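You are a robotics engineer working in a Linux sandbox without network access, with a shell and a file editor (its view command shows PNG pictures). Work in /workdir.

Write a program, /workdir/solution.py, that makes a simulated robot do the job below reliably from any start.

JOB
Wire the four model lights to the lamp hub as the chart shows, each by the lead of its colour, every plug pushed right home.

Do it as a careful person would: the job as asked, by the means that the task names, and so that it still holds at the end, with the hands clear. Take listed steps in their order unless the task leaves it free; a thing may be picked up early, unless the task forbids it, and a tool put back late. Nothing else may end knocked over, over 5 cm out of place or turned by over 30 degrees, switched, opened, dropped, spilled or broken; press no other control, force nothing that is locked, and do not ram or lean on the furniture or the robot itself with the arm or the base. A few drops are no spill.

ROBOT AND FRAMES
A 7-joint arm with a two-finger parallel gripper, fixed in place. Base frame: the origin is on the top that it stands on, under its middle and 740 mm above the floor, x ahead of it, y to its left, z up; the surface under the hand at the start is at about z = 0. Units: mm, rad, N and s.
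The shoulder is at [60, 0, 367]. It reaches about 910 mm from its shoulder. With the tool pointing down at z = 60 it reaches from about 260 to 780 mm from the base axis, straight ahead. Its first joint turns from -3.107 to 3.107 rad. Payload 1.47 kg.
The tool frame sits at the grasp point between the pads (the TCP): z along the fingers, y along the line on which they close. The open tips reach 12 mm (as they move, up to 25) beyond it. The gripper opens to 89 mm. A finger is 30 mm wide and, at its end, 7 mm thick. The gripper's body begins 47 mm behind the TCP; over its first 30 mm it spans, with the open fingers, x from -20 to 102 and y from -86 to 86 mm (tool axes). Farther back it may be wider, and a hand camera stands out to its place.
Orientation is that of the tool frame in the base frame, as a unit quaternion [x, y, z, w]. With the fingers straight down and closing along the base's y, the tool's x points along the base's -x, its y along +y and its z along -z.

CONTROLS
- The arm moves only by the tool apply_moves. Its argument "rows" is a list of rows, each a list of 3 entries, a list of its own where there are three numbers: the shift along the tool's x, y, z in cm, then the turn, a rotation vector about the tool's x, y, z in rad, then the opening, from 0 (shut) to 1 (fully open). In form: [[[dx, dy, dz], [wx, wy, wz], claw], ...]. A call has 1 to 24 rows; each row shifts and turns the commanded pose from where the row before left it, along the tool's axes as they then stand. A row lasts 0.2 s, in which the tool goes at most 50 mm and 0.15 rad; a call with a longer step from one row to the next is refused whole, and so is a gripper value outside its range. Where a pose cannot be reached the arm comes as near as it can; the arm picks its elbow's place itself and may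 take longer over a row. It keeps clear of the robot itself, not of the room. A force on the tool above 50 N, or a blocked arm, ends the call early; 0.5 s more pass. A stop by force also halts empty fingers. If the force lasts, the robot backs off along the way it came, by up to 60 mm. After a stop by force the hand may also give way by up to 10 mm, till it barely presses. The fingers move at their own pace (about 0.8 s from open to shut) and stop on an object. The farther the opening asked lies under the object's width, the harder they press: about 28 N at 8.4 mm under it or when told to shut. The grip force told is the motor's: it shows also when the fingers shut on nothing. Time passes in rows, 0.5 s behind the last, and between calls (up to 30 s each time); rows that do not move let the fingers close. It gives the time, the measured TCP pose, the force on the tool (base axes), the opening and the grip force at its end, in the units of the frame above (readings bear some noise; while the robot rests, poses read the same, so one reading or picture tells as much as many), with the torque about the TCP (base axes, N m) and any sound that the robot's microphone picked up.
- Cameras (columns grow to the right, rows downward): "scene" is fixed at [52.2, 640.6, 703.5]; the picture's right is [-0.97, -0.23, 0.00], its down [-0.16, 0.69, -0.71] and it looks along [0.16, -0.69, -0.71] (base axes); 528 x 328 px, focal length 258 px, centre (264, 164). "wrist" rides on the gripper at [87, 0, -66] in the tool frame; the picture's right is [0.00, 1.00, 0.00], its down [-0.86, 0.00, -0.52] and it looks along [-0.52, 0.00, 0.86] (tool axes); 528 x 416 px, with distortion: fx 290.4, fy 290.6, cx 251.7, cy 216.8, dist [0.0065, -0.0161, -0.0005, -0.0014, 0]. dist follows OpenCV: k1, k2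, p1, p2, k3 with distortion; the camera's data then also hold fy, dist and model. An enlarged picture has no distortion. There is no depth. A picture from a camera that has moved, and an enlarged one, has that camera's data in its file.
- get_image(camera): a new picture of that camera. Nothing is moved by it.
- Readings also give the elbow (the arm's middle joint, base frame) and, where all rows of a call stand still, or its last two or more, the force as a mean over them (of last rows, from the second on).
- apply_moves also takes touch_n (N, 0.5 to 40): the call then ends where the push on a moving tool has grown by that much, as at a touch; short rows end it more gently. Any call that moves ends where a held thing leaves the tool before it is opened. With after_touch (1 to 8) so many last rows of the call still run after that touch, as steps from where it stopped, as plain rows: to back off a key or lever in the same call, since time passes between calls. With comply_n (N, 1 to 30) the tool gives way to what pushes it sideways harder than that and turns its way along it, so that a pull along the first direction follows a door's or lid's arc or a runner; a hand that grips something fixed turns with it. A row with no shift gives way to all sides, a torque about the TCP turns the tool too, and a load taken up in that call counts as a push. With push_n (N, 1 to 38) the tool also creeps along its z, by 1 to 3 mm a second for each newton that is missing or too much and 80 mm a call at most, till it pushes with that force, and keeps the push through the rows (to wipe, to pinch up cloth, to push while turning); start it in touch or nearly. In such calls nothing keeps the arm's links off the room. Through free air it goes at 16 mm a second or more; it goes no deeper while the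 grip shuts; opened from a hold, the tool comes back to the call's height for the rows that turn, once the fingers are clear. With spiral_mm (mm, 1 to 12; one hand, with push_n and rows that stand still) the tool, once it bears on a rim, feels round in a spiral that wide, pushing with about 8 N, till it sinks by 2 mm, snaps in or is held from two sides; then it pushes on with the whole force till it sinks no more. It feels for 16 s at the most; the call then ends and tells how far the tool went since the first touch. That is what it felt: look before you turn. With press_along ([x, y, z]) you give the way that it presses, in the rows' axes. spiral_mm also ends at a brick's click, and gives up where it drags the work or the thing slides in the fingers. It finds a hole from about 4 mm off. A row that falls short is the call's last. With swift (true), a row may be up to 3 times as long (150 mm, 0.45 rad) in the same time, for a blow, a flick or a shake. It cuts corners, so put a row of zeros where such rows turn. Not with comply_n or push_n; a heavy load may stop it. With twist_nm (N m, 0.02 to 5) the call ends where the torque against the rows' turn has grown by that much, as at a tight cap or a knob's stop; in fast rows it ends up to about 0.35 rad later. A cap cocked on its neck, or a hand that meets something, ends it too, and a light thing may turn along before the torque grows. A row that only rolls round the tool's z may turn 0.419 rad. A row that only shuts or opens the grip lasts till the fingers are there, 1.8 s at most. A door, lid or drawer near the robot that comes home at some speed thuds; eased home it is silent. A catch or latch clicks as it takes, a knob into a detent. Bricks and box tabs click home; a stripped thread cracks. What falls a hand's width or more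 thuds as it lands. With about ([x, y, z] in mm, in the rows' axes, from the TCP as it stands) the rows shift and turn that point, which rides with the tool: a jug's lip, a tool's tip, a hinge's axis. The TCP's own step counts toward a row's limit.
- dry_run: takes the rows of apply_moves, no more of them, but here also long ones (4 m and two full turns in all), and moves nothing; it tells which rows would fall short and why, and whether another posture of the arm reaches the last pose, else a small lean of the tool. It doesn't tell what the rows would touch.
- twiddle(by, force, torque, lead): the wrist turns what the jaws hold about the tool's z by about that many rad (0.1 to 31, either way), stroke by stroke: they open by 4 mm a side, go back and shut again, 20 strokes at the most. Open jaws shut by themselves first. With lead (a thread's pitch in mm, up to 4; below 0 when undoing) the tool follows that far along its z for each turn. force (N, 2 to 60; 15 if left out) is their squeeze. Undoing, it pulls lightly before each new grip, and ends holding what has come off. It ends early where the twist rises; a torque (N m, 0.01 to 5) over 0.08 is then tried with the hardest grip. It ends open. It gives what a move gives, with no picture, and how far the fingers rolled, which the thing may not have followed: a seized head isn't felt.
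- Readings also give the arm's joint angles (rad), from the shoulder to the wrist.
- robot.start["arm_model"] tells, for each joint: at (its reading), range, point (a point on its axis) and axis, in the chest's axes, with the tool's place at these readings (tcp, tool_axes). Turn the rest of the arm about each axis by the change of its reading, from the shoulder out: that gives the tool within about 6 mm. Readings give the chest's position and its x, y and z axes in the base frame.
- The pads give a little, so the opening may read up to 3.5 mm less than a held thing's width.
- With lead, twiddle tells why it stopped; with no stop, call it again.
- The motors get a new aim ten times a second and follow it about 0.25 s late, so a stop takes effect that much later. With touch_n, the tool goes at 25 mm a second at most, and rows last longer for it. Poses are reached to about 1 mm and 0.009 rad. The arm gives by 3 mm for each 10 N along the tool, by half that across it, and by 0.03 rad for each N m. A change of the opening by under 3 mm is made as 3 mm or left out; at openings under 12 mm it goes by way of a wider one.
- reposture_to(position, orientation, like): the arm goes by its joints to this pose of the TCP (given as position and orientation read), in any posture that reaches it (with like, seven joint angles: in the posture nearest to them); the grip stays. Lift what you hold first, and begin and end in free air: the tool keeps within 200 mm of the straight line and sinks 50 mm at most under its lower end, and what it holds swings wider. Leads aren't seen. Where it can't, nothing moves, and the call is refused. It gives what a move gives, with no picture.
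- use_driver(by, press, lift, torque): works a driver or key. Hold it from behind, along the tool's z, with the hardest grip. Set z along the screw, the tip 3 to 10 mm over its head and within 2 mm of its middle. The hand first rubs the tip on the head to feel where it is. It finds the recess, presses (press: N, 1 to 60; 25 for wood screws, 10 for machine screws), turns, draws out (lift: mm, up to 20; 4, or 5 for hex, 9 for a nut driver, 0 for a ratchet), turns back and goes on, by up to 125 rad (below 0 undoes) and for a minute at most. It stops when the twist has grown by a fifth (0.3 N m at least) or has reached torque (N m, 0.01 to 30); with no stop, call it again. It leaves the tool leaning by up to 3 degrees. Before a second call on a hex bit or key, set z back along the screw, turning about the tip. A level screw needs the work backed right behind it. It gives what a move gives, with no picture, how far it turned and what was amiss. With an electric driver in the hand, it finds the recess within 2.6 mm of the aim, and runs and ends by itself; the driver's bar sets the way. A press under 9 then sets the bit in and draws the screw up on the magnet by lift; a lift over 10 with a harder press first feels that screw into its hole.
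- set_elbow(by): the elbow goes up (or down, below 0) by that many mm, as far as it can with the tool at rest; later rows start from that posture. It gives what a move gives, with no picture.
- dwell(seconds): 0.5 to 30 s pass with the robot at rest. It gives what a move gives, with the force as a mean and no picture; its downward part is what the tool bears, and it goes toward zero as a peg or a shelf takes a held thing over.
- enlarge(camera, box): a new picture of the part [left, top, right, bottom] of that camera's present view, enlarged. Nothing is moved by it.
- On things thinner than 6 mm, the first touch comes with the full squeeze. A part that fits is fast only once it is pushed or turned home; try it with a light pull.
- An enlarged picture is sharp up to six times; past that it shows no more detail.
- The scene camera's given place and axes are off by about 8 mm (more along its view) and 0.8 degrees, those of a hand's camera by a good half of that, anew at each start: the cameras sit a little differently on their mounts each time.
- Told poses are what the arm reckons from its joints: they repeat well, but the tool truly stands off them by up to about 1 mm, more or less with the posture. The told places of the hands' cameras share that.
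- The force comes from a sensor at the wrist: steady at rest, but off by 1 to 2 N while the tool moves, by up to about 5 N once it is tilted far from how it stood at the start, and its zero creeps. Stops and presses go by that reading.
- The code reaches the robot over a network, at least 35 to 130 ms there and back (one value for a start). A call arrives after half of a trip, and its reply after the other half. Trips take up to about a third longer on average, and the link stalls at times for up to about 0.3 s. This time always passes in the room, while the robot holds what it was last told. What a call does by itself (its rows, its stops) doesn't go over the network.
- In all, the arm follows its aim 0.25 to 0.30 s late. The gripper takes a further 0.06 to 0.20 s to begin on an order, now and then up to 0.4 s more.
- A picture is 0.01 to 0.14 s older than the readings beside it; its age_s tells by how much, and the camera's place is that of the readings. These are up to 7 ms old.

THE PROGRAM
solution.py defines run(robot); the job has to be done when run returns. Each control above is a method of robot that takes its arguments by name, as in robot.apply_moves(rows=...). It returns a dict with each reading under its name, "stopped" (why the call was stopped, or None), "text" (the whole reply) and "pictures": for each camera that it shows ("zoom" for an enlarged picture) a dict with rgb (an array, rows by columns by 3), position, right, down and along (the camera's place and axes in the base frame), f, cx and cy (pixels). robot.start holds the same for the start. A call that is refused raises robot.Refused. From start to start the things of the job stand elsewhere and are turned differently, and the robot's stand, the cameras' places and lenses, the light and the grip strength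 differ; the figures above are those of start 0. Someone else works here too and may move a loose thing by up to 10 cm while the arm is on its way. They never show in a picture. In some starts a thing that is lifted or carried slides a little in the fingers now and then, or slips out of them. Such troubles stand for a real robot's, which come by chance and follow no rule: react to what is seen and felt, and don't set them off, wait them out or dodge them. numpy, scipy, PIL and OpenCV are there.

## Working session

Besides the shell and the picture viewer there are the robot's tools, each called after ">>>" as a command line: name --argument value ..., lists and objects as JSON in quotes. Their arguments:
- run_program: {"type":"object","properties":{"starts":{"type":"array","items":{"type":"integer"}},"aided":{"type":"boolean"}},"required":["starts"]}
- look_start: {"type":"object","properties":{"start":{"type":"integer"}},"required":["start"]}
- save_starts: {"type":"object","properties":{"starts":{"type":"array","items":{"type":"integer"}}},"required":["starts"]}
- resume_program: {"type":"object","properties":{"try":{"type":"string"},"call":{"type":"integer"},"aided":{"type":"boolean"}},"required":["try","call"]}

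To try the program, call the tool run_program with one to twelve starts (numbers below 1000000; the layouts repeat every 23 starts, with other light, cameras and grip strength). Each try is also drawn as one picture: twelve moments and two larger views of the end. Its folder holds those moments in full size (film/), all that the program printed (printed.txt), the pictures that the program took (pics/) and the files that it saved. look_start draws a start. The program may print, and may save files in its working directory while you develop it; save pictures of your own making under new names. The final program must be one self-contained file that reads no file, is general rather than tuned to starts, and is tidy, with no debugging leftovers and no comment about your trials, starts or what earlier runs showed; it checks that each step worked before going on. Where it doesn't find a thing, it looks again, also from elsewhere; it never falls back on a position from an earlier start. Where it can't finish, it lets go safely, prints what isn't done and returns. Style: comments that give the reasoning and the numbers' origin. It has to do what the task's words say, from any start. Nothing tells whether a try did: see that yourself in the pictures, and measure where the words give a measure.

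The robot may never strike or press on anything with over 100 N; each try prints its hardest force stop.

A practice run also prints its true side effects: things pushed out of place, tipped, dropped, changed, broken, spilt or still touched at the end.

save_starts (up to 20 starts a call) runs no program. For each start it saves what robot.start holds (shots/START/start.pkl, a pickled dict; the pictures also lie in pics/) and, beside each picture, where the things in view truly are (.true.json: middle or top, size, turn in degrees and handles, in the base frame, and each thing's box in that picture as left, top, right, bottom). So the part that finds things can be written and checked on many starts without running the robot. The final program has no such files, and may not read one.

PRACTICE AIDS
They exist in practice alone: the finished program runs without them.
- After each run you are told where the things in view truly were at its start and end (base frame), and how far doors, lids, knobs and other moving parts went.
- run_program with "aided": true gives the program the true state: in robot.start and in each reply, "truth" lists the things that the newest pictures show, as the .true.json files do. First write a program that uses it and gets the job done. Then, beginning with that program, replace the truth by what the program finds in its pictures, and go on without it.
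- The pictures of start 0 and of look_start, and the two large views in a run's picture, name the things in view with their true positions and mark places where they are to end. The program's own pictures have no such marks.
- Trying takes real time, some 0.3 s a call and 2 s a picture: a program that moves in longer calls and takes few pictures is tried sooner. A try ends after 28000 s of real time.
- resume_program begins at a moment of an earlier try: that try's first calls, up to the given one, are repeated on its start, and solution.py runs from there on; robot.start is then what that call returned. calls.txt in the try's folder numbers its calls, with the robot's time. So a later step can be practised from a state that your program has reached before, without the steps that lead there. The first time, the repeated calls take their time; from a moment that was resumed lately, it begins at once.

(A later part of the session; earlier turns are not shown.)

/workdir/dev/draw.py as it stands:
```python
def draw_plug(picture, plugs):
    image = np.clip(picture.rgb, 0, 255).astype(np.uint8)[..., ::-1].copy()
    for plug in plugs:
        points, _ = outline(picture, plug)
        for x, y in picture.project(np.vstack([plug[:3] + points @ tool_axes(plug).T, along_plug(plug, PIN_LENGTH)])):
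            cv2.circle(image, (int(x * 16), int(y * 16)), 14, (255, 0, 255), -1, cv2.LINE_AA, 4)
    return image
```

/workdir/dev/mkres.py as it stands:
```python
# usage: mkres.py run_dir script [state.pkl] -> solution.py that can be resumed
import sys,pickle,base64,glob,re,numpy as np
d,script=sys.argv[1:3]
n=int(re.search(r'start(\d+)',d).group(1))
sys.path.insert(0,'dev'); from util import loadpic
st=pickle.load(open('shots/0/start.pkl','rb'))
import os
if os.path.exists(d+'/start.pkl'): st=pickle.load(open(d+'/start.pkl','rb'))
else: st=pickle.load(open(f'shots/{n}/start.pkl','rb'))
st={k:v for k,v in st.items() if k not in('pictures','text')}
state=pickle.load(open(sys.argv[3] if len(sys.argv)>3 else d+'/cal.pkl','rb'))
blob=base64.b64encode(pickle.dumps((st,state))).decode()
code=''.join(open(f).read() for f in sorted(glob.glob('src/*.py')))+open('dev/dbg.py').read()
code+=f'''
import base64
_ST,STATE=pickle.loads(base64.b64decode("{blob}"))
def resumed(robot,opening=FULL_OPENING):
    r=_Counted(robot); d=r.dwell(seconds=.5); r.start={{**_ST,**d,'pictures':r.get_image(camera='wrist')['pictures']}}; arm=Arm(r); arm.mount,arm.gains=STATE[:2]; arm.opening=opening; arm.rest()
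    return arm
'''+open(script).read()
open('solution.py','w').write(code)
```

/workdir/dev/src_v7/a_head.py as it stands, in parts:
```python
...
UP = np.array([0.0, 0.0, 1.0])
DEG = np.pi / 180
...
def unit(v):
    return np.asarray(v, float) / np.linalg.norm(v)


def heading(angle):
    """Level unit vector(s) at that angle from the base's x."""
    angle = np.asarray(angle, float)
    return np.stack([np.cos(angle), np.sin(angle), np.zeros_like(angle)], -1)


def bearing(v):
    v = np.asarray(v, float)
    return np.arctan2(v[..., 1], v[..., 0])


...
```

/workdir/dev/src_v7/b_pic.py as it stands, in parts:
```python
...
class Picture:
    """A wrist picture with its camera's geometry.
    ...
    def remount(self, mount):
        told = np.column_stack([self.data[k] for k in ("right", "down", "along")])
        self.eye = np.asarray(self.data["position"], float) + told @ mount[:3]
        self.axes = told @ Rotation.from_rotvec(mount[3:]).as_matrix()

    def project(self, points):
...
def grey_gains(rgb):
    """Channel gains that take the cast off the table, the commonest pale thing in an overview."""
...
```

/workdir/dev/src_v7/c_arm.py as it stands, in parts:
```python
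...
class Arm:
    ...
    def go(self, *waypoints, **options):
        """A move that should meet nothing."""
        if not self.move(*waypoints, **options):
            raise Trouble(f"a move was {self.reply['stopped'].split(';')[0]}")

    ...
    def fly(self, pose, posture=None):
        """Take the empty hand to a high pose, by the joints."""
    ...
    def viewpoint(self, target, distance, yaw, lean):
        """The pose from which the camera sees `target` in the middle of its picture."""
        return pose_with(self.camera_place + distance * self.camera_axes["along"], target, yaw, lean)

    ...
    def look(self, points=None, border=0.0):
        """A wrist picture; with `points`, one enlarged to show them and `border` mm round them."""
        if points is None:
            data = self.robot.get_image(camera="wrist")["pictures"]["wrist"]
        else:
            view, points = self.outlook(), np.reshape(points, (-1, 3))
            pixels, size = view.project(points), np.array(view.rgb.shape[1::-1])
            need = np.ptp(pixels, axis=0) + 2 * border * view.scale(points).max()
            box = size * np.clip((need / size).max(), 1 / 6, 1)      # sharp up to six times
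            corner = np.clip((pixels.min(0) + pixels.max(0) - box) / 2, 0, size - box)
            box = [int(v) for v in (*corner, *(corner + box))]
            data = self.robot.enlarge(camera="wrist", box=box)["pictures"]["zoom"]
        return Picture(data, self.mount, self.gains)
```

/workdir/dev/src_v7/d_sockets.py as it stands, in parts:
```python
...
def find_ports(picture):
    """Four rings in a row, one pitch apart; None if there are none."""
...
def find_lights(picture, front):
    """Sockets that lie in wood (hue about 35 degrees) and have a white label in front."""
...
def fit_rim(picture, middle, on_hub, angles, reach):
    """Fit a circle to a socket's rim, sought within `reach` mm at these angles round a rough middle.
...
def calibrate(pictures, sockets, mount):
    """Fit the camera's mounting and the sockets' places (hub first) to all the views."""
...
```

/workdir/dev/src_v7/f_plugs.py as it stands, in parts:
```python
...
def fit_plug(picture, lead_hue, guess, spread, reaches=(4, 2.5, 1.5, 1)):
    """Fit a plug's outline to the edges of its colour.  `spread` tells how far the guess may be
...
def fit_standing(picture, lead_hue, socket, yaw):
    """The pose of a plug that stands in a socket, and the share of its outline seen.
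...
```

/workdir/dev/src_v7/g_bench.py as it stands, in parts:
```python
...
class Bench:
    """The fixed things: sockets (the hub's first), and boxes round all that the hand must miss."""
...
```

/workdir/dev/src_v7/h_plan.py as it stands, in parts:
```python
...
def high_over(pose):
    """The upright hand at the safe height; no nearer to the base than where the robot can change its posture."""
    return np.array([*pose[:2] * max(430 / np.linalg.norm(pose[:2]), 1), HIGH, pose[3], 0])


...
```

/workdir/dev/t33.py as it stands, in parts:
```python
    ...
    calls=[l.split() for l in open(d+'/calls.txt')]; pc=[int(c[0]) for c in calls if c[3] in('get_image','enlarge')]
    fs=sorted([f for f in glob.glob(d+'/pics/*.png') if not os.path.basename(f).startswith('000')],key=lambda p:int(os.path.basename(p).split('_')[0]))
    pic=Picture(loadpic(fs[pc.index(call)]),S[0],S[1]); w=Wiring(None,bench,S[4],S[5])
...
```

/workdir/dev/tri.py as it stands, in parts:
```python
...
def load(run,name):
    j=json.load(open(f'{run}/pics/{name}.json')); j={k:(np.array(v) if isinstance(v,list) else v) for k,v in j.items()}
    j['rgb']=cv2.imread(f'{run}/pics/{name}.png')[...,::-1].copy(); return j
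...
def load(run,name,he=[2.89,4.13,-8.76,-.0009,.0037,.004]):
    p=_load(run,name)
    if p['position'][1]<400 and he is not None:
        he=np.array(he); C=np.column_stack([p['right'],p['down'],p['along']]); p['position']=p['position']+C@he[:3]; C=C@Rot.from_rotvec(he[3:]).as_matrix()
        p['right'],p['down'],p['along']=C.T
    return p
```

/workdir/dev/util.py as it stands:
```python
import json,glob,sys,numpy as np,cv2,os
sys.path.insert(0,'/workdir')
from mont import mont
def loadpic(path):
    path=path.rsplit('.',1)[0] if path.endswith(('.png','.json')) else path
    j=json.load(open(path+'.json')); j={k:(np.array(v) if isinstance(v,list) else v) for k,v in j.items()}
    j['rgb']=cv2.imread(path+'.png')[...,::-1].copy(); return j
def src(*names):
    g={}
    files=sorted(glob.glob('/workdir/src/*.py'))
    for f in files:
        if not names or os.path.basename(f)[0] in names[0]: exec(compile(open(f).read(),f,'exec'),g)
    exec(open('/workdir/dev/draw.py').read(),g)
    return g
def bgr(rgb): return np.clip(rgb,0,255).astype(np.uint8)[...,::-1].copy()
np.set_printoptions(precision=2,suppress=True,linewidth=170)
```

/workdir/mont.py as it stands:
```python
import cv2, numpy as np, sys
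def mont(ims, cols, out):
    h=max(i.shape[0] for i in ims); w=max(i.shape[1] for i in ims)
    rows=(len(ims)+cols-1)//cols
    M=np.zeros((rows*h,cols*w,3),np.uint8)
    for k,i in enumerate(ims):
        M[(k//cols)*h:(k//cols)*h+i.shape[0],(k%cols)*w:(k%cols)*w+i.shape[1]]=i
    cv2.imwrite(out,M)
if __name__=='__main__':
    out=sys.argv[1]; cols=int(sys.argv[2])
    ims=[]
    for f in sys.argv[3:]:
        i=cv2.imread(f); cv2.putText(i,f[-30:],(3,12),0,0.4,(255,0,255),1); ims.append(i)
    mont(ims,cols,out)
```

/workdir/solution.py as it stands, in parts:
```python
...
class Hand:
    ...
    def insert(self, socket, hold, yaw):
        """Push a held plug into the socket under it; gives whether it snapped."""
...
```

>>> run_program --starts '[75,76,77,78,79,80,81,82,83,84,85,86]'

```text
start 75: the program ran to its end; ended at 1390 s after 885 calls; force stops 0; side effects: none; picture: runs/049_start75/film.png
truly, at the start (base frame, mm): blue lead middle [271.0, 24.0, 2.0]; blue plug middle [385.0, 78.0, 7.0], turned 141.0 degrees; blue plug middle [402.0, 33.0, 7.0], turned -86.0 degrees; red lead middle [361.0, 116.0, 2.0]; red plug middle [481.0, 177.0, 7.0], turned 25.0 degrees; red plug middle [488.0, 129.0, 7.0], turned -82.0 degrees; yellow lead middle [698.0, 70.0, 3.0]; yellow plug middle [564.0, 71.0, 7.0], turned 149.0 degrees; yellow plug middle [578.0, 24.0, 7.0], turned 58.0 degrees; green lead middle [731.0, 135.0, 3.0]; green plug middle [604.0, 184.0, 7.0], turned 39.0 degrees; green plug middle [604.0, 135.0, 7.0], turned -128.0 degrees; wiring chart middle [432.0, -251.0, 133.0], turned -178.0 degrees
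truly, at the end (base frame, mm): blue lead middle [651.0, -42.0, 54.0]; blue plug middle [810.0, -55.0, 42.0], turned -57.0 degrees; blue plug middle [530.0, -55.0, 42.0], turned -92.0 degrees; red lead middle [580.0, -54.0, 64.0]; red plug middle [450.0, -55.0, 42.0], turned -171.0 degrees; red plug middle [695.0, -55.0, 42.0], turned -120.0 degrees; yellow lead middle [436.0, -87.0, 53.0]; yellow plug middle [325.0, -55.0, 42.0], turned 99.0 degrees; yellow plug middle [570.0, -55.0, 42.0], turned -139.0 degrees; green lead middle [373.0, -80.0, 58.0]; green plug middle [211.0, -55.0, 42.0], turned 64.0 degrees; green plug middle [490.0, -56.0, 43.0], turned -44.0 degrees; wiring chart middle [432.0, -251.0, 133.0], turned -178.0 degrees
Setback with lead 4's plug for the hub: another lead's cord lies on the socket.
Setback with lead 4's plug for the hub: another lead's cord lies on the socket.
Setback with lead 4's plug for the hub: another lead's cord lies on the socket.
Setback with lead 4's plug for the hub: the plug is not seen to lie on the table.
Setback with lead 4's plug for its light: the plug is not seen to lie on the table.
Done: all eight plugs are home.

start 76: the program ran to its end; ended at 949 s after 619 calls; force stops 0; side effects: none; picture: runs/049_start76/film.png
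truly, at the start (base frame, mm): blue lead middle [321.0, -16.0, 2.0]; blue plug middle [443.0, 29.0, 7.0], turned 134.0 degrees; blue plug middle [452.0, -19.0, 7.0], turned -129.0 degrees; red lead middle [256.0, 121.0, 2.0]; red plug middle [391.0, 125.0, 7.0], turned -1.0 degrees; red plug middle [376.0, 78.0, 7.0], turned -108.0 degrees; yellow lead middle [694.0, -9.0, 2.0]; yellow plug middle [568.0, 23.0, 7.0], turned -146.0 degrees; yellow plug middle [564.0, -26.0, 7.0], turned 9.0 degrees; green lead middle [752.0, 108.0, 2.0]; green plug middle [618.0, 90.0, 7.0], turned 118.0 degrees; green plug middle [640.0, 46.0, 7.0], turned 135.0 degrees; wiring chart middle [503.0, -307.0, 133.0], turned -179.0 degrees
truly, at the end (base frame, mm): blue lead middle [621.0, -147.0, 82.0]; blue plug middle [760.0, -105.0, 42.0], turned -81.0 degrees; blue plug middle [480.0, -105.0, 42.0], turned -90.0 degrees; red lead middle [509.0, -161.0, 63.0]; red plug middle [645.0, -106.0, 42.0], turned -111.0 degrees; red plug middle [400.0, -105.0, 42.0], turned 140.0 degrees; yellow lead middle [399.0, -155.0, 54.0]; yellow plug middle [275.0, -105.0, 42.0], turned 80.0 degrees; yellow plug middle [520.0, -105.0, 42.0], turned 149.0 degrees; green lead middle [296.0, -151.0, 64.0]; green plug middle [160.0, -105.0, 42.0], turned 30.0 degrees; green plug middle [440.0, -105.0, 42.0], turned 99.0 degrees; wiring chart middle [503.0, -307.0, 133.0], turned -179.0 degrees
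Done: all eight plugs are home.

start 77: the program ran to its end; ended at 884 s after 580 calls; force stops 0; side effects: none; picture: runs/049_start77/film.png
truly, at the start (base frame, mm): blue lead middle [274.0, 30.0, 2.0]; blue plug middle [408.0, 34.0, 7.0], turned 152.0 degrees; blue plug middle [394.0, -12.0, 7.0], turned 74.0 degrees; red lead middle [376.0, 145.0, 2.0]; red plug middle [508.0, 119.0, 7.0], turned -92.0 degrees; red plug middle [484.0, 77.0, 7.0], turned -107.0 degrees; yellow lead middle [660.0, 76.0, 4.0]; yellow plug middle [539.0, 20.0, 7.0], turned 44.0 degrees; yellow plug middle [573.0, -15.0, 7.0], turned 21.0 degrees; green lead middle [783.0, 43.0, 2.0]; green plug middle [666.0, 109.0, 7.0], turned -12.0 degrees; green plug middle [657.0, 61.0, 7.0], turned -19.0 degrees; wiring chart middle [555.0, -310.0, 133.0], turned -180.0 degrees
truly, at the end (base frame, mm): blue lead middle [673.0, -153.0, 68.0]; blue plug middle [810.0, -105.0, 42.0], turned -60.0 degrees; blue plug middle [530.0, -105.0, 42.0], turned -94.0 degrees; red lead middle [559.0, -157.0, 58.0]; red plug middle [695.0, -105.0, 42.0], turned -110.0 degrees; red plug middle [450.0, -105.0, 42.0], turned 137.0 degrees; yellow lead middle [445.0, -62.0, 45.0]; yellow plug middle [325.0, -105.0, 42.0], turned 20.0 degrees; yellow plug middle [570.0, -105.0, 42.0], turned -144.0 degrees; green lead middle [370.0, -138.0, 72.0]; green plug middle [210.0, -105.0, 42.0], turned 60.0 degrees; green plug middle [490.0, -105.0, 42.0], turned -40.0 degrees; wiring chart middle [555.0, -310.0, 133.0], turned -180.0 degrees
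Done: all eight plugs are home.

start 78: the program ran to its end; ended at 1160 s after 752 calls; force stops 0; side effects: none; picture: runs/049_start78/film.png
truly, at the start (base frame, mm): blue lead middle [384.0, 35.0, 2.0]; blue plug middle [517.0, 19.0, 7.0], turned 149.0 degrees; blue plug middle [496.0, -25.0, 7.0], turned -15.0 degrees; red lead middle [297.0, 0.0, 3.0]; red plug middle [408.0, 77.0, 7.0], turned -155.0 degrees; red plug middle [420.0, 30.0, 7.0], turned -156.0 degrees; yellow lead middle [753.0, -44.0, 2.0]; yellow plug middle [620.0, -23.0, 7.0], turned -180.0 degrees; yellow plug middle [629.0, -71.0, 7.0], turned 29.0 degrees; green lead middle [717.0, 32.0, 2.0]; green plug middle [589.0, 76.0, 7.0], turned 91.0 degrees; green plug middle [590.0, 27.0, 7.0], turned 109.0 degrees; wiring chart middle [577.0, -365.0, 133.0], turned 179.0 degrees
truly, at the end (base frame, mm): blue lead middle [654.0, -196.0, 77.0]; blue plug middle [810.0, -155.0, 42.0], turned -68.0 degrees; blue plug middle [530.0, -155.0, 42.0], turned 51.0 degrees; red lead middle [560.0, -207.0, 56.0]; red plug middle [695.0, -155.0, 42.0], turned -103.0 degrees; red plug middle [450.0, -155.0, 42.0], turned 136.0 degrees; yellow lead middle [464.0, -204.0, 52.0]; yellow plug middle [325.0, -154.0, 43.0], turned 93.0 degrees; yellow plug middle [570.0, -155.0, 42.0], turned -137.0 degrees; green lead middle [346.0, -198.0, 96.0]; green plug middle [490.0, -155.0, 42.0], turned 100.0 degrees; green plug middle [210.0, -155.0, 42.0], turned 143.0 degrees; wiring chart middle [577.0, -365.0, 133.0], turned 179.0 degrees
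Done: all eight plugs are home.

start 79: the program ran to its end; ended at 1365 s after 837 calls; force stops 0; side effects: none; picture: runs/049_start79/film.png
truly, at the start (base frame, mm): blue lead middle [252.0, -16.0, 2.0]; blue plug middle [374.0, 28.0, 7.0], turned 136.0 degrees; blue plug middle [383.0, -20.0, 7.0], turned -127.0 degrees; red lead middle [276.0, 152.0, 2.0]; red plug middle [406.0, 115.0, 7.0], turned -117.0 degrees; red plug middle [378.0, 76.0, 7.0], turned -112.0 degrees; yellow lead middle [569.0, 73.0, 6.0]; yellow plug middle [443.0, 41.0, 7.0], turned -155.0 degrees; yellow plug middle [468.0, -1.0, 7.0], turned 13.0 degrees; green lead middle [635.0, 64.0, 2.0]; green plug middle [512.0, 118.0, 7.0], turned 26.0 degrees; green plug middle [508.0, 69.0, 7.0], turned 133.0 degrees; wiring chart middle [459.0, -313.0, 133.0], turned 179.0 degrees
truly, at the end (base frame, mm): blue lead middle [626.0, -129.0, 72.0]; blue plug middle [760.0, -105.0, 42.0], turned 100.0 degrees; blue plug middle [480.0, -105.0, 42.0], turned -91.0 degrees; red lead middle [531.0, -161.0, 49.0]; red plug middle [400.0, -105.0, 42.0], turned 140.0 degrees; red plug middle [645.0, -105.0, 42.0], turned -67.0 degrees; yellow lead middle [398.0, -143.0, 49.0]; yellow plug middle [520.0, -106.0, 43.0], turned -137.0 degrees; yellow plug middle [275.0, -105.0, 42.0], turned 80.0 degrees; green lead middle [313.0, -140.0, 66.0]; green plug middle [160.0, -105.0, 42.0], turned 30.0 degrees; green plug middle [440.0, -105.0, 42.0], turned -49.0 degrees; wiring chart middle [459.0, -313.0, 133.0], turned 179.0 degrees
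Setback with lead 4's plug for the hub: the plug would not go home.
Setback with lead 3's plug for the hub: another lead's cord lies on the socket.
Done: all eight plugs are home.

start 80: the program ran to its end; ended at 947 s after 611 calls; force stops 0; side effects: none; picture: runs/049_start80/film.png
truly, at the start (base frame, mm): blue lead middle [255.0, -17.0, 2.0]; blue plug middle [377.0, 26.0, 7.0], turned 136.0 degrees; blue plug middle [386.0, -22.0, 7.0], turned -125.0 degrees; red lead middle [376.0, 180.0, -8.0]; red plug middle [497.0, 123.0, 7.0], turned -168.0 degrees; red plug middle [463.0, 89.0, 7.0], turned -156.0 degrees; yellow lead middle [626.0, -25.0, 2.0]; yellow plug middle [499.0, 21.0, 7.0], turned 174.0 degrees; yellow plug middle [498.0, -27.0, 7.0], turned -4.0 degrees; green lead middle [753.0, 62.0, 2.0]; green plug middle [627.0, 111.0, 7.0], turned 89.0 degrees; green plug middle [626.0, 62.0, 7.0], turned 107.0 degrees; wiring chart middle [515.0, -306.0, 133.0], turned -180.0 degrees
truly, at the end (base frame, mm): blue lead middle [668.0, -151.0, 79.0]; blue plug middle [810.0, -105.0, 42.0], turned -64.0 degrees; blue plug middle [530.0, -105.0, 42.0], turned -86.0 degrees; red lead middle [561.0, -157.0, 61.0]; red plug middle [695.0, -106.0, 42.0], turned -106.0 degrees; red plug middle [450.0, -105.0, 42.0], turned 161.0 degrees; yellow lead middle [446.0, -151.0, 57.0]; yellow plug middle [570.0, -105.0, 42.0], turned 154.0 degrees; yellow plug middle [325.0, -105.0, 42.0], turned 100.0 degrees; green lead middle [347.0, -152.0, 65.0]; green plug middle [210.0, -105.0, 42.0], turned 47.0 degrees; green plug middle [490.0, -105.0, 42.0], turned 106.0 degrees; wiring chart middle [515.0, -306.0, 133.0],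 turned -180.0 degrees
Done: all eight plugs are home.

start 81: the program ran to its end; ended at 1048 s after 710 calls; force stops 0; side effects: none; picture: runs/049_start81/film.png
truly, at the start (base frame, mm): blue lead middle [419.0, 72.0, 2.0]; blue plug middle [552.0, 92.0, 7.0], turned 159.0 degrees; blue plug middle [543.0, 44.0, 7.0], turned 80.0 degrees; red lead middle [358.0, 166.0, 2.0]; red plug middle [492.0, 181.0, 7.0], turned 4.0 degrees; red plug middle [481.0, 133.0, 7.0], turned -103.0 degrees; yellow lead middle [778.0, 53.0, 2.0]; yellow plug middle [648.0, 88.0, 7.0], turned 174.0 degrees; yellow plug middle [652.0, 40.0, 7.0], turned 23.0 degrees; green lead middle [689.0, 112.0, 3.0]; green plug middle [576.0, 184.0, 7.0], turned 92.0 degrees; green plug middle [565.0, 137.0, 7.0], turned -102.0 degrees
truly, at the end (base frame, mm): blue lead middle [708.0, -89.0, 71.0]; blue plug middle [860.0, -55.0, 42.0], turned -35.0 degrees; blue plug middle [580.0, -55.0, 42.0], turned 36.0 degrees; red lead middle [611.0, -103.0, 59.0]; red plug middle [745.0, -55.0, 42.0], turned -77.0 degrees; red plug middle [500.0, -55.0, 42.0], turned 139.0 degrees; yellow lead middle [510.0, -43.0, 66.0]; yellow plug middle [375.0, -55.0, 42.0], turned 106.0 degrees; yellow plug middle [619.0, -55.0, 42.0], turned 160.0 degrees; green lead middle [447.0, -53.0, 84.0]; green plug middle [260.0, -55.0, 42.0], turned 69.0 degrees; green plug middle [540.0, -55.0, 42.0], turned 95.0 degrees; wiring chart middle [565.0, -261.0, 133.0], turned 180.0 degrees
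Setback with lead 4's plug for its light: the plug is not seen to lie on the table.
Setback with lead 4's plug for its light: the plug is not seen to lie on the table.
Setback with lead 4's plug for its light: the plug is not seen to lie on the table.
Done: all eight plugs are home.

start 82: the program ran to its end; ended at 959 s after 630 calls; force stops 0; side effects: none; picture: runs/049_start82/film.png
truly, at the start (base frame, mm): blue lead middle [355.0, 37.0, 2.0]; blue plug middle [489.0, 21.0, 7.0], turned 144.0 degrees; blue plug middle [468.0, -23.0, 7.0], turned 65.0 degrees; red lead middle [347.0, 114.0, 2.0]; red plug middle [482.0, 122.0, 7.0], turned 1.0 degrees; red plug middle [469.0, 75.0, 7.0], turned -106.0 degrees; yellow lead middle [785.0, -7.0, 2.0]; yellow plug middle [654.0, 27.0, 7.0], turned 175.0 degrees; yellow plug middle [658.0, -22.0, 7.0], turned 23.0 degrees; green lead middle [703.0, 82.0, 2.0]; green plug middle [571.0, 108.0, 7.0], turned 99.0 degrees; green plug middle [578.0, 60.0, 7.0], turned 117.0 degrees; wiring chart middle [574.0, -311.0, 133.0], turned 178.0 degrees
truly, at the end (base frame, mm): blue lead middle [727.0, -154.0, 66.0]; blue plug middle [860.0, -105.0, 42.0], turned -54.0 degrees; blue plug middle [580.0, -105.0, 42.0], turned -96.0 degrees; red lead middle [612.0, -157.0, 51.0]; red plug middle [745.0, -105.0, 42.0], turned -94.0 degrees; red plug middle [500.0, -105.0, 42.0], turned 136.0 degrees; yellow lead middle [508.0, -157.0, 64.0]; yellow plug middle [375.0, -105.0, 42.0], turned 20.0 degrees; yellow plug middle [620.0, -105.0, 42.0], turned -140.0 degrees; green lead middle [399.0, -151.0, 66.0]; green plug middle [260.0, -105.0, 42.0], turned 60.0 degrees; green plug middle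 [540.0, -105.0, 42.0], turned 90.0 degrees; wiring chart middle [574.0, -311.0, 133.0], turned 178.0 degrees
Done: all eight plugs are home.

start 83: the program ran to its end; ended at 1112 s after 678 calls; force stops 0; side effects: none; picture: runs/049_start83/film.png
truly, at the start (base frame, mm): blue lead middle [287.0, -5.0, 2.0]; blue plug middle [418.0, 24.0, 7.0], turned 163.0 degrees; blue plug middle [413.0, -24.0, 7.0], turned 85.0 degrees; red lead middle [297.0, 108.0, 2.0]; red plug middle [431.0, 112.0, 7.0], turned 0.0 degrees; red plug middle [417.0, 65.0, 7.0], turned -108.0 degrees; yellow lead middle [642.0, 30.0, 2.0]; yellow plug middle [507.0, 37.0, 7.0], turned -174.0 degrees; yellow plug middle [521.0, -9.0, 7.0], turned 35.0 degrees; green lead middle [748.0, 151.0, 2.0]; green plug middle [617.0, 116.0, 7.0], turned 124.0 degrees; green plug middle [645.0, 76.0, 7.0], turned 111.0 degrees; wiring chart middle [510.0, -319.0, 133.0], turned 180.0 degrees
truly, at the end (base frame, mm): blue lead middle [670.0, -149.0, 71.0]; blue plug middle [810.0, -105.0, 42.0], turned -56.0 degrees; blue plug middle [530.0, -105.0, 42.0], turned -90.0 degrees; red lead middle [560.0, -157.0, 52.0]; red plug middle [695.0, -106.0, 42.0], turned -100.0 degrees; red plug middle [450.0, -105.0, 42.0], turned 141.0 degrees; yellow lead middle [459.0, -159.0, 58.0]; yellow plug middle [325.0, -105.0, 42.0], turned 89.0 degrees; yellow plug middle [570.0, -105.0, 42.0], turned -141.0 degrees; green lead middle [367.0, -139.0, 75.0]; green plug middle [210.0, -105.0, 42.0], turned 50.0 degrees; green plug middle [490.0, -105.0, 42.0], turned -41.0 degrees; wiring chart middle [510.0, -319.0, 133.0], turned 180.0 degrees
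Done: all eight plugs are home.

start 84: the program ran to its end; ended at 1080 s after 675 calls; force stops 0; side effects: none; picture: runs/049_start84/film.png
truly, at the start (base frame, mm): blue lead middle [247.0, 12.0, 2.0]; blue plug middle [375.0, -28.0, 7.0], turned -27.0 degrees; blue plug middle [346.0, -67.0, 7.0], turned -16.0 degrees; red lead middle [332.0, -56.0, 4.0]; red plug middle [454.0, -6.0, 7.0], turned 8.0 degrees; red plug middle [459.0, -54.0, 7.0], turned 22.0 degrees; yellow lead middle [675.0, -41.0, 2.0]; yellow plug middle [540.0, -33.0, 7.0], turned -174.0 degrees; yellow plug middle [553.0, -80.0, 7.0], turned 34.0 degrees; green lead middle [542.0, 129.0, -7.0]; green plug middle [417.0, 80.0, 7.0], turned 153.0 degrees; green plug middle [449.0, 44.0, 7.0], turned 142.0 degrees; wiring chart middle [460.0, -369.0, 133.0], turned 180.0 degrees
truly, at the end (base frame, mm): blue lead middle [622.0, -185.0, 62.0]; blue plug middle [760.0, -155.0, 42.0], turned -80.0 degrees; blue plug middle [480.0, -155.0, 42.0], turned 41.0 degrees; red lead middle [507.0, -198.0, 52.0]; red plug middle [645.0, -155.0, 42.0], turned -103.0 degrees; red plug middle [400.0, -155.0, 42.0], turned 141.0 degrees; yellow lead middle [390.0, -199.0, 45.0]; yellow plug middle [520.0, -155.0, 42.0], turned -144.0 degrees; yellow plug middle [275.0, -155.0, 42.0], turned 81.0 degrees; green lead middle [293.0, -200.0, 63.0]; green plug middle [160.0, -155.0, 42.0], turned 21.0 degrees; green plug middle [440.0, -155.0, 42.0], turned 94.0 degrees; wiring chart middle [460.0, -369.0, 133.0], turned 180.0 degrees
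Done: all eight plugs are home.

start 85: the program ran to its end; ended at 987 s after 607 calls; force stops 0; side effects: none; picture: runs/049_start85/film.png
truly, at the start (base frame, mm): blue lead middle [222.0, 245.0, 2.0]; blue plug middle [314.0, 344.0, 7.0], turned -162.0 degrees; blue plug middle [337.0, 301.0, 7.0], turned 119.0 degrees; red lead middle [231.0, 355.0, 2.0]; red plug middle [284.0, 479.0, 7.0], turned 65.0 degrees; red plug middle [320.0, 446.0, 7.0], turned -43.0 degrees; yellow lead middle [550.0, 533.0, 2.0]; yellow plug middle [439.0, 465.0, 7.0], turned -102.0 degrees; yellow plug middle [472.0, 428.0, 7.0], turned 56.0 degrees; green lead middle [441.0, 622.0, 2.0]; green plug middle [334.0, 540.0, 7.0], turned 148.0 degrees; green plug middle [375.0, 514.0, 7.0], turned 165.0 degrees; wiring chart middle [620.0, 189.0, 133.0], turned -135.0 degrees
truly, at the end (base frame, mm): blue lead middle [607.0, 419.0, 61.0]; blue plug middle [682.0, 534.0, 42.0], turned 15.0 degrees; blue plug middle [484.0, 336.0, 42.0], turned 82.0 degrees; red lead middle [540.0, 326.0, 48.0]; red plug middle [601.0, 453.0, 42.0], turned -31.0 degrees; red plug middle [428.0, 279.0, 42.0], turned -174.0 degrees; yellow lead middle [470.0, 255.0, 56.0]; yellow plug middle [340.0, 191.0, 42.0], turned 155.0 degrees; yellow plug middle [512.0, 364.0, 42.0], turned -95.0 degrees; green lead middle [373.0, 229.0, 54.0]; green plug middle [258.0, 110.0, 42.0], turned 122.0 degrees; green plug middle [456.0, 308.0, 42.0], turned 135.0 degrees; wiring chart middle [620.0, 189.0, 133.0], turned -135.0 degrees
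Done: all eight plugs are home.

start 86: the program ran to its end; ended at 1036 s after 647 calls; force stops 0; side effects: none; picture: runs/049_start86/film.png
truly, at the start (base frame, mm): blue lead middle [284.0, 21.0, 2.0]; blue plug middle [418.0, 32.0, 7.0], turned 155.0 degrees; blue plug middle [405.0, -15.0, 7.0], turned 77.0 degrees; red lead middle [180.0, 147.0, 2.0]; red plug middle [313.0, 124.0, 7.0], turned -93.0 degrees; red plug middle [289.0, 81.0, 7.0], turned -106.0 degrees; yellow lead middle [661.0, -5.0, 2.0]; yellow plug middle [527.0, 13.0, 7.0], turned -178.0 degrees; yellow plug middle [537.0, -35.0, 7.0], turned 30.0 degrees; green lead middle [536.0, 127.0, 2.0]; green plug middle [401.0, 124.0, 7.0], turned 111.0 degrees; green plug middle [418.0, 79.0, 7.0], turned 129.0 degrees
truly, at the end (base frame, mm): blue lead middle [623.0, -153.0, 57.0]; blue plug middle [760.0, -105.0, 42.0], turned -84.0 degrees; blue plug middle [480.0, -105.0, 42.0], turned -96.0 degrees; red lead middle [516.0, -151.0, 55.0]; red plug middle [645.0, -105.0, 42.0], turned 4.0 degrees; red plug middle [400.0, -105.0, 42.0], turned 136.0 degrees; yellow lead middle [414.0, -161.0, 46.0]; yellow plug middle [520.0, -105.0, 42.0], turned -144.0 degrees; yellow plug middle [275.0, -105.0, 42.0], turned 76.0 degrees; green lead middle [314.0, -135.0, 74.0]; green plug middle [160.0, -105.0, 42.0], turned 24.0 degrees; green plug middle [440.0, -105.0, 42.0], turned -41.0 degrees; wiring chart middle [460.0, -319.0, 133.0], turned 180.0 degrees
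Done: all eight plugs are home.
```

```bash
cd /workdir; cp solution.py dev/final_049.py; cp -r src dev/src_v7; md5sum solution.py runs/049_start75/solution.py; for s in 75 78 79; do tail -2 runs/049_start$s/calls.txt; cat runs/049_start$s/printed.txt | tail -3; ls runs/049_start$s/film | tail -3; done; python3 - <<'E'
import json
j=json.load(open('shots/0/pics/000_scene.true.json')) if __import__('os').path.exists('shots/0/pics/000_scene.true.json') else None
print(str(j)[:700])
E
```

```text
7a7d432febd64f4dafb3812119c65097  solution.py
7a7d432febd64f4dafb3812119c65097  runs/049_start75/solution.py
884 1390.0 s enlarge
885 1390.0 s enlarge
Setback with lead 4's plug for the hub: the plug is not seen to lie on the table.
Setback with lead 4's plug for its light: the plug is not seen to lie on the table.
Done: all eight plugs are home.
09_994s.png
10_1184s.png
11_1390s.png
751 1160.2 s enlarge
752 1160.3 s enlarge
Done: all eight plugs are home.
09_836s.png
10_1030s.png
11_1160s.png
835 1364.8 s enlarge
836 1365.0 s enlarge
Setback with lead 4's plug for the hub: the plug would not go home.
Setback with lead 3's plug for the hub: another lead's cord lies on the socket.
Done: all eight plugs are home.
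09_985s.png
10_1217s.png
11_1365s.png
{'time_s': 0.0, 'things': [{'name': 'blue lead', 'centre': [315.0, -18.0, 2.0], 'corners': [[428.0, -24.0, 7.0], [236.0, 23.0, 2.0], [226.0, -14.0, 2.0], [408.0, -68.0, 7.0]], 'top_z': 7.0, 'box': [208, 146, 257, 171]}, {'name': 'blue plug', 'centre': [449.0, -30.0, 7.0], 'size': [13.0, 13.0, 46.0], 'yaw': 145.0, 'tilt': 90, 'foot_top_z': [0.0, 13.0], 'box': [198, 148, 208, 154]}, {'name': 'blue plug', 'centre': [429.0, -74.0, 7.0], 'size': [13.0, 13.0, 46.0], 'yaw': 67.0, 'tilt': 90, 'foot_top_z': [0.0, 13.0]}, {'name': 'red lead', 'centre': [255.0, 64.0, 2.0], 'corners': [[359.0, 40.0, 7.0], [366.0, 89.0, 7.0], [165.0, 81.0, 2.0], [164.0, 45.0, 2.0]], 'top_z': 7.0, 'box': [213, 167, 270, 1
```

View /workdir/runs/049_start75/film.png

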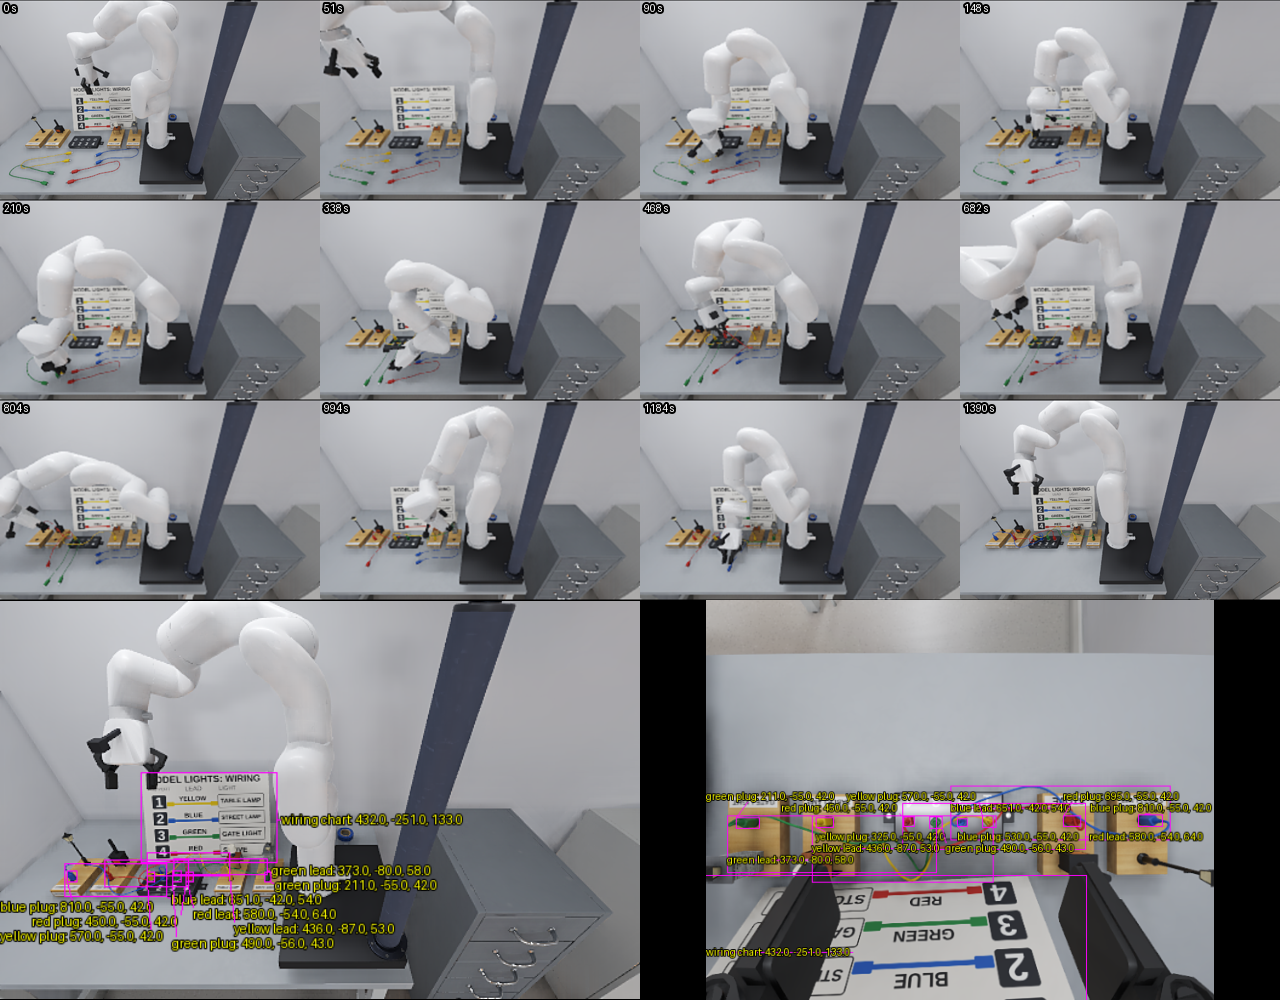

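```bash
cd /workdir; cat > dev/t45.py <<'E'
# gaps of every plug in runs made by the clean file, from the pictures alone
from util import *
from multiprocessing import Pool
G=src('abcdef'); globals().update(G)
HUES=[50,-138,134,2]; LIGHT=[6,4,7,5]
def one(d):
    fs=sorted([f for f in glob.glob(d+'/pics/*.png') if not os.path.basename(f).startswith('000')],key=lambda p:int(os.path.basename(p).split('_')[0]))
    pc=[int(c.split()[0]) for c in open(d+'/calls.txt') if c.split()[3] in('get_image','enlarge')]
    D=[loadpic(f) for f in fs[:20]]; gains=grey_gains(D[0]['rgb'])
    for k in range(1,5):
        p=Picture(D[k],np.zeros(6),gains); ports=find_ports(p)
        if ports is None: continue
        sq=np.cross(unit(ports[-1]-ports[0]),UP); front=max((sq,-sq),key=lambda f:len(find_lights(p,f))); lights=find_lights(p,front)
        if len(lights)==4: break
    right=np.cross(UP,front); S=np.array([*sorted(ports,key=right.dot),*sorted(lights,key=right.dot)])
    mount,S=calibrate([Picture(x,np.zeros(6),gains) for x,c in zip(D[k:],pc[k:]) if c<42],S,np.zeros(6))
    res={}
    for f,c in zip(fs,pc):
        if 'zoom' not in f: continue
        j=json.load(open(f[:-4]+'.json')); eye=np.array(j['position'])
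        if eye[2]>135: continue
        p=Picture(loadpic(f),mount,gains)
        for n,s in enumerate(S):
            px=p.project(s+15*UP)
            if np.abs(px-[264,208]).max()<25 and 125<np.linalg.norm(p.eye-s)<200:
                lead=n if n<4 else LIGHT.index(n); yaw=bearing(p.eye-s)
                yaw=bearing(p.axes[:,0])+np.pi/2
                m,clear=fit_rim(p,s,n<4,yaw+np.arange(-100,101,4)*DEG,2); m=m if clear>.6 else s
                plug,share=fit_standing(p,HUES[lead],m,yaw)
                if share>.45 and plug[2]-m[2]<6: res.setdefault(n,[]).append((c,round(float(plug[2]-m[2]),1),round(float(share),2),round(float(clear),2)))
    return d,res
if __name__=='__main__':
  with Pool(2) as pool:
    for d,res in pool.map(one,[d for pre in sys.argv[1:] for d in sorted(glob.glob(f'runs/{pre}*'))]):
        print(d,' '.join(f"{n}:"+'>'.join(f"{r[1]}" for r in res[n])+f"@{res[n][-1][0]}"+('?' if min(res[n][-1][2:])<.7 else '') for n in sorted(res)))
E
time python3 dev/t45.py 049
```

```text
runs/049_start75 0:-0.1@122 1:-0.1@734 2:0.3@583 3:-0.1@870 4:-2.0@796? 5:-0.0@527 6:1.4@200? 7:0.9@654?
runs/049_start76 0:0.6>0.2@140 1:0.4@544 2:-0.1@410 3:0.4@273 4:0.1@604 5:0.3@331 6:0.7@194? 7:0.5@464?
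runs/049_start77 0:0.3@98 1:-0.4@504 2:-0.3@368? 3:0.4>-0.0@229 4:-0.2@565 5:-0.0@288 6:-0.2@154 7:-0.3@423?
runs/049_start78 0:0.6>0.2@367 1:0.2@503 2:-0.2@666 3:0.6@137 4:0.6>-0.1@587 5:0.6>-0.1@240 6:0.5@446 7:0.8>0.1@737?
runs/049_start79 0:0.1@121 1:-0.0@760 2:3.3>-0.2@619 3:3.6>2.7@273 4:-0.1@821 5:0.2@441 6:-0.2@176 7:-0.3@673
runs/049_start80 0:0.3@128 1:0.2@513 2:-0.1@378 3:0.2@239 4:0.1@596 5:0.2@299 6:-0.2@183 7:-0.1@432?
runs/049_start81 0:0.1@367 1:0.1@503 2:0.0@621 3:0.1@98? 4:-1.0@564? 5:-0.7@263? 6:1.9@445? 7:1.7@690?
runs/049_start82 0:-0.0@262 1:0.1@554 2:0.0@442 3:0.1@98 4:0.1@615 5:-0.1@158 6:0.2@339 7:0.1@497?
runs/049_start83 0:0.2@263 1:0.2@579 2:-0.1@444 3:0.1@123 4:-0.1@663 5:0.2@182 6:-0.2@341 7:0.3@499
runs/049_start84 0:0.0@281 1:-0.2@416 2:-0.1@577 3:-0.1@97 4:0.2@498 5:-0.1@177 6:-0.2@337 7:0.6>-0.3@660?
runs/049_start85 0:0.2@241 1:0.0@376 2:-0.3@520 3:0.4@98 4:-0.2@440 5:-0.0@159 6:0.1@318 7:0.3>-0.4@592?
runs/049_start86 0:0.1@144 1:0.1@550 2:0.1@416 3:0.2@278 4:-0.0@632 5:-0.2@337 6:-0.1@199 7:-0.1@471?
real	0m20.516s
user	0m37.038s
sys	0m1.102s
```

>>> save_starts --starts '[75,78,79]'

```text
shots/75: start.pkl, pics/000_scene.true.json, pics/000_wrist.true.json
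shots/78: start.pkl, pics/000_scene.true.json, pics/000_wrist.true.json
shots/79: start.pkl, pics/000_scene.true.json, pics/000_wrist.true.json
```

```bash
cd /workdir; python3 - <<'E'
s=open('dev/t45.py').read()
s=s.replace("    res={}\n","    import pickle; pickle.dump((mount,gains,S,heading(bearing(S[3]-S[0])-np.pi/2),HUES,np.array(LIGHT)),open('v/cal_'+os.path.basename(d)+'.pkl','wb'))\n    res={}\n")
open('dev/t45.py','w').write(s)
E
python3 dev/t45.py 049_start75 049_start78 049_start79 >/dev/null
cat > dev/x13.py <<'E'
def run(robot):
    arm=resumed(robot)
    bench=Bench(STATE[2],STATE[3]); hues,lights=STATE[4],list(STATE[5])
    for n in (0,1,2,3,5,6):
        s=bench.sockets[n]; lead=n if n<4 else lights.index(n); out=[]
        for turn in (0,25):
            yaw=bearing(bench.front)+turn*DEG
            pose=arm.viewpoint(s+15*UP,250,yaw,-22*DEG)
            try:
                arm.fly(high_over(pose)); arm.go(pose)
            except Trouble as t:
                out.append('x'); continue
            p=arm.look(s+15*UP,28); m=s
            for reach in (3,2): m,clear=fit_rim(p,m,n<4,yaw+np.arange(-100,101,4)*DEG,reach)
            plug,share=max((fit_plug(p,hues[lead],np.r_[m,yaw+a*DEG,0],(0.03,2,10,0.3,0.01)) for a in range(0,90,15)),key=lambda f:f[1])
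            out.append(f"{plug[2]-m[2]:.1f} ({share:.2f},{clear:.2f})")
        print(n,*out)
E
python3 dev/mkres.py runs/049_start79 dev/x13.py v/cal_049_start79.pkl; ls shots/79
```

```text
pics
start.pkl
```

```bash
cd /workdir; python3 dev/mkres.py runs/049_start79 dev/x13.py v/cal_049_start79.pkl; python3 -m py_compile solution.py; tail -20 solution.py | cut -c1-100 | head -5
```

```text
def resumed(robot,opening=FULL_OPENING):
    r=_Counted(robot); d=r.dwell(seconds=.5); r.start={**_ST,**d,'pictures':r.get_image(camera='wris
    return arm
def run(robot):
    arm=resumed(robot)
```

>>> resume_program --try "049_start79" --call 836

```text
start 79: the program ran to its end; ended at 1455 s after 61 calls; force stops 0; side effects: none; picture: runs/051_start79/film.png
truly, at the start (base frame, mm): blue lead middle [252.0, -16.0, 2.0]; blue plug middle [374.0, 28.0, 7.0], turned 136.0 degrees; blue plug middle [383.0, -20.0, 7.0], turned -127.0 degrees; red lead middle [276.0, 152.0, 2.0]; red plug middle [406.0, 115.0, 7.0], turned -117.0 degrees; red plug middle [378.0, 76.0, 7.0], turned -112.0 degrees; yellow lead middle [569.0, 73.0, 6.0]; yellow plug middle [443.0, 41.0, 7.0], turned -155.0 degrees; yellow plug middle [468.0, -1.0, 7.0], turned 13.0 degrees; green lead middle [635.0, 64.0, 2.0]; green plug middle [512.0, 118.0, 7.0], turned 26.0 degrees; green plug middle [508.0, 69.0, 7.0], turned 133.0 degrees; wiring chart middle [459.0, -313.0, 133.0], turned 179.0 degrees
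truly, at the end (base frame, mm): blue lead middle [414.0, -77.0, 58.0]; blue plug middle [392.0, 65.0, 7.0], turned -41.0 degrees; blue plug middle [480.0, -105.0, 42.0], turned -91.0 degrees; red lead middle [532.0, -160.0, 46.0]; red plug middle [400.0, -105.0, 42.0], turned 140.0 degrees; red plug middle [645.0, -105.0, 42.0], turned -67.0 degrees; yellow lead middle [399.0, -143.0, 51.0]; yellow plug middle [521.0, -106.0, 42.0], turned -137.0 degrees; yellow plug middle [275.0, -105.0, 42.0], turned 80.0 degrees; green lead middle [313.0, -139.0, 67.0]; green plug middle [160.0, -105.0, 42.0], turned 30.0 degrees; green plug middle [440.0, -105.0, 43.0], turned -49.0 degrees; wiring chart middle [459.0, -313.0, 133.0], turned 179.0 degrees
0 2.4 (0.99,0.98) 1.0 (1.00,0.98)
1 0.1 (1.00,1.00) 0.0 (1.00,1.00)
2 1.3 (1.00,1.00) 1.4 (1.00,1.00)
3 0.4 (0.85,0.73) 0.6 (0.90,0.82)
5 -0.2 (1.00,1.00) -0.3 (1.00,1.00)
6 -0.3 (1.00,1.00) x
```

```bash
cd /workdir; ls -la --time-style=full-iso runs | tail -6; ls runs/050* | head; md5sum runs/050*/solution.py; head -3 runs/051_start79/calls.txt; wc -l runs/051_start79/calls.txt; ls runs/051_start79/pics | head -40 | tr '\n' ' '; python3 - <<'E'
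import sys; sys.path.insert(0,'dev')
from util import *
fs=sorted(glob.glob('runs/051_start79/pics/*.png'),key=lambda p:int(os.path.basename(p).split('_')[0]))
ims=[]
for f in fs[-12:]:
    i=cv2.resize(cv2.imread(f),(396,312),interpolation=cv2.INTER_AREA); cv2.putText(i,os.path.basename(f),(3,15),0,.6,(255,0,255),2); ims.append(i)
mont(ims,4,'v/a.png')
E
```

```text
drwxr-xr-x   4 agent agent 4096 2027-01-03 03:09:37.993636262 +0000 049_start82
drwxr-xr-x   4 agent agent 4096 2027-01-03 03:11:21.985640648 +0000 049_start83
drwxr-xr-x   4 agent agent 4096 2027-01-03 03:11:39.229641375 +0000 049_start84
drwxr-xr-x   4 agent agent 4096 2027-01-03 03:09:27.889635835 +0000 049_start85
drwxr-xr-x   4 agent agent 4096 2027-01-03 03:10:49.869639293 +0000 049_start86
drwxr-xr-x   4 agent agent 4096 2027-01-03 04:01:41.881768022 +0000 051_start79
1 1.2 s apply_moves
2 6.7 s reposture_to
3 7.8 s dwell
897 runs/051_start79/calls.txt
898_zoom.json 898_zoom.png 900_wrist.json 900_wrist.png 905_zoom.json 905_zoom.png 910_zoom.json 910_zoom.png 915_zoom.json 915_zoom.png 920_zoom.json 920_zoom.png 925_zoom.json 925_zoom.png 930_zoom.json 930_zoom.png 935_zoom.json 935_zoom.png 940_zoom.json 940_zoom.png 945_zoom.json 945_zoom.png 951_zoom.json 951_zoom.png 956_zoom.json 956_zoom.png ls: cannot access 'runs/050*': No such file or directory
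md5sum: 'runs/050*/solution.py': No such file or directory
```

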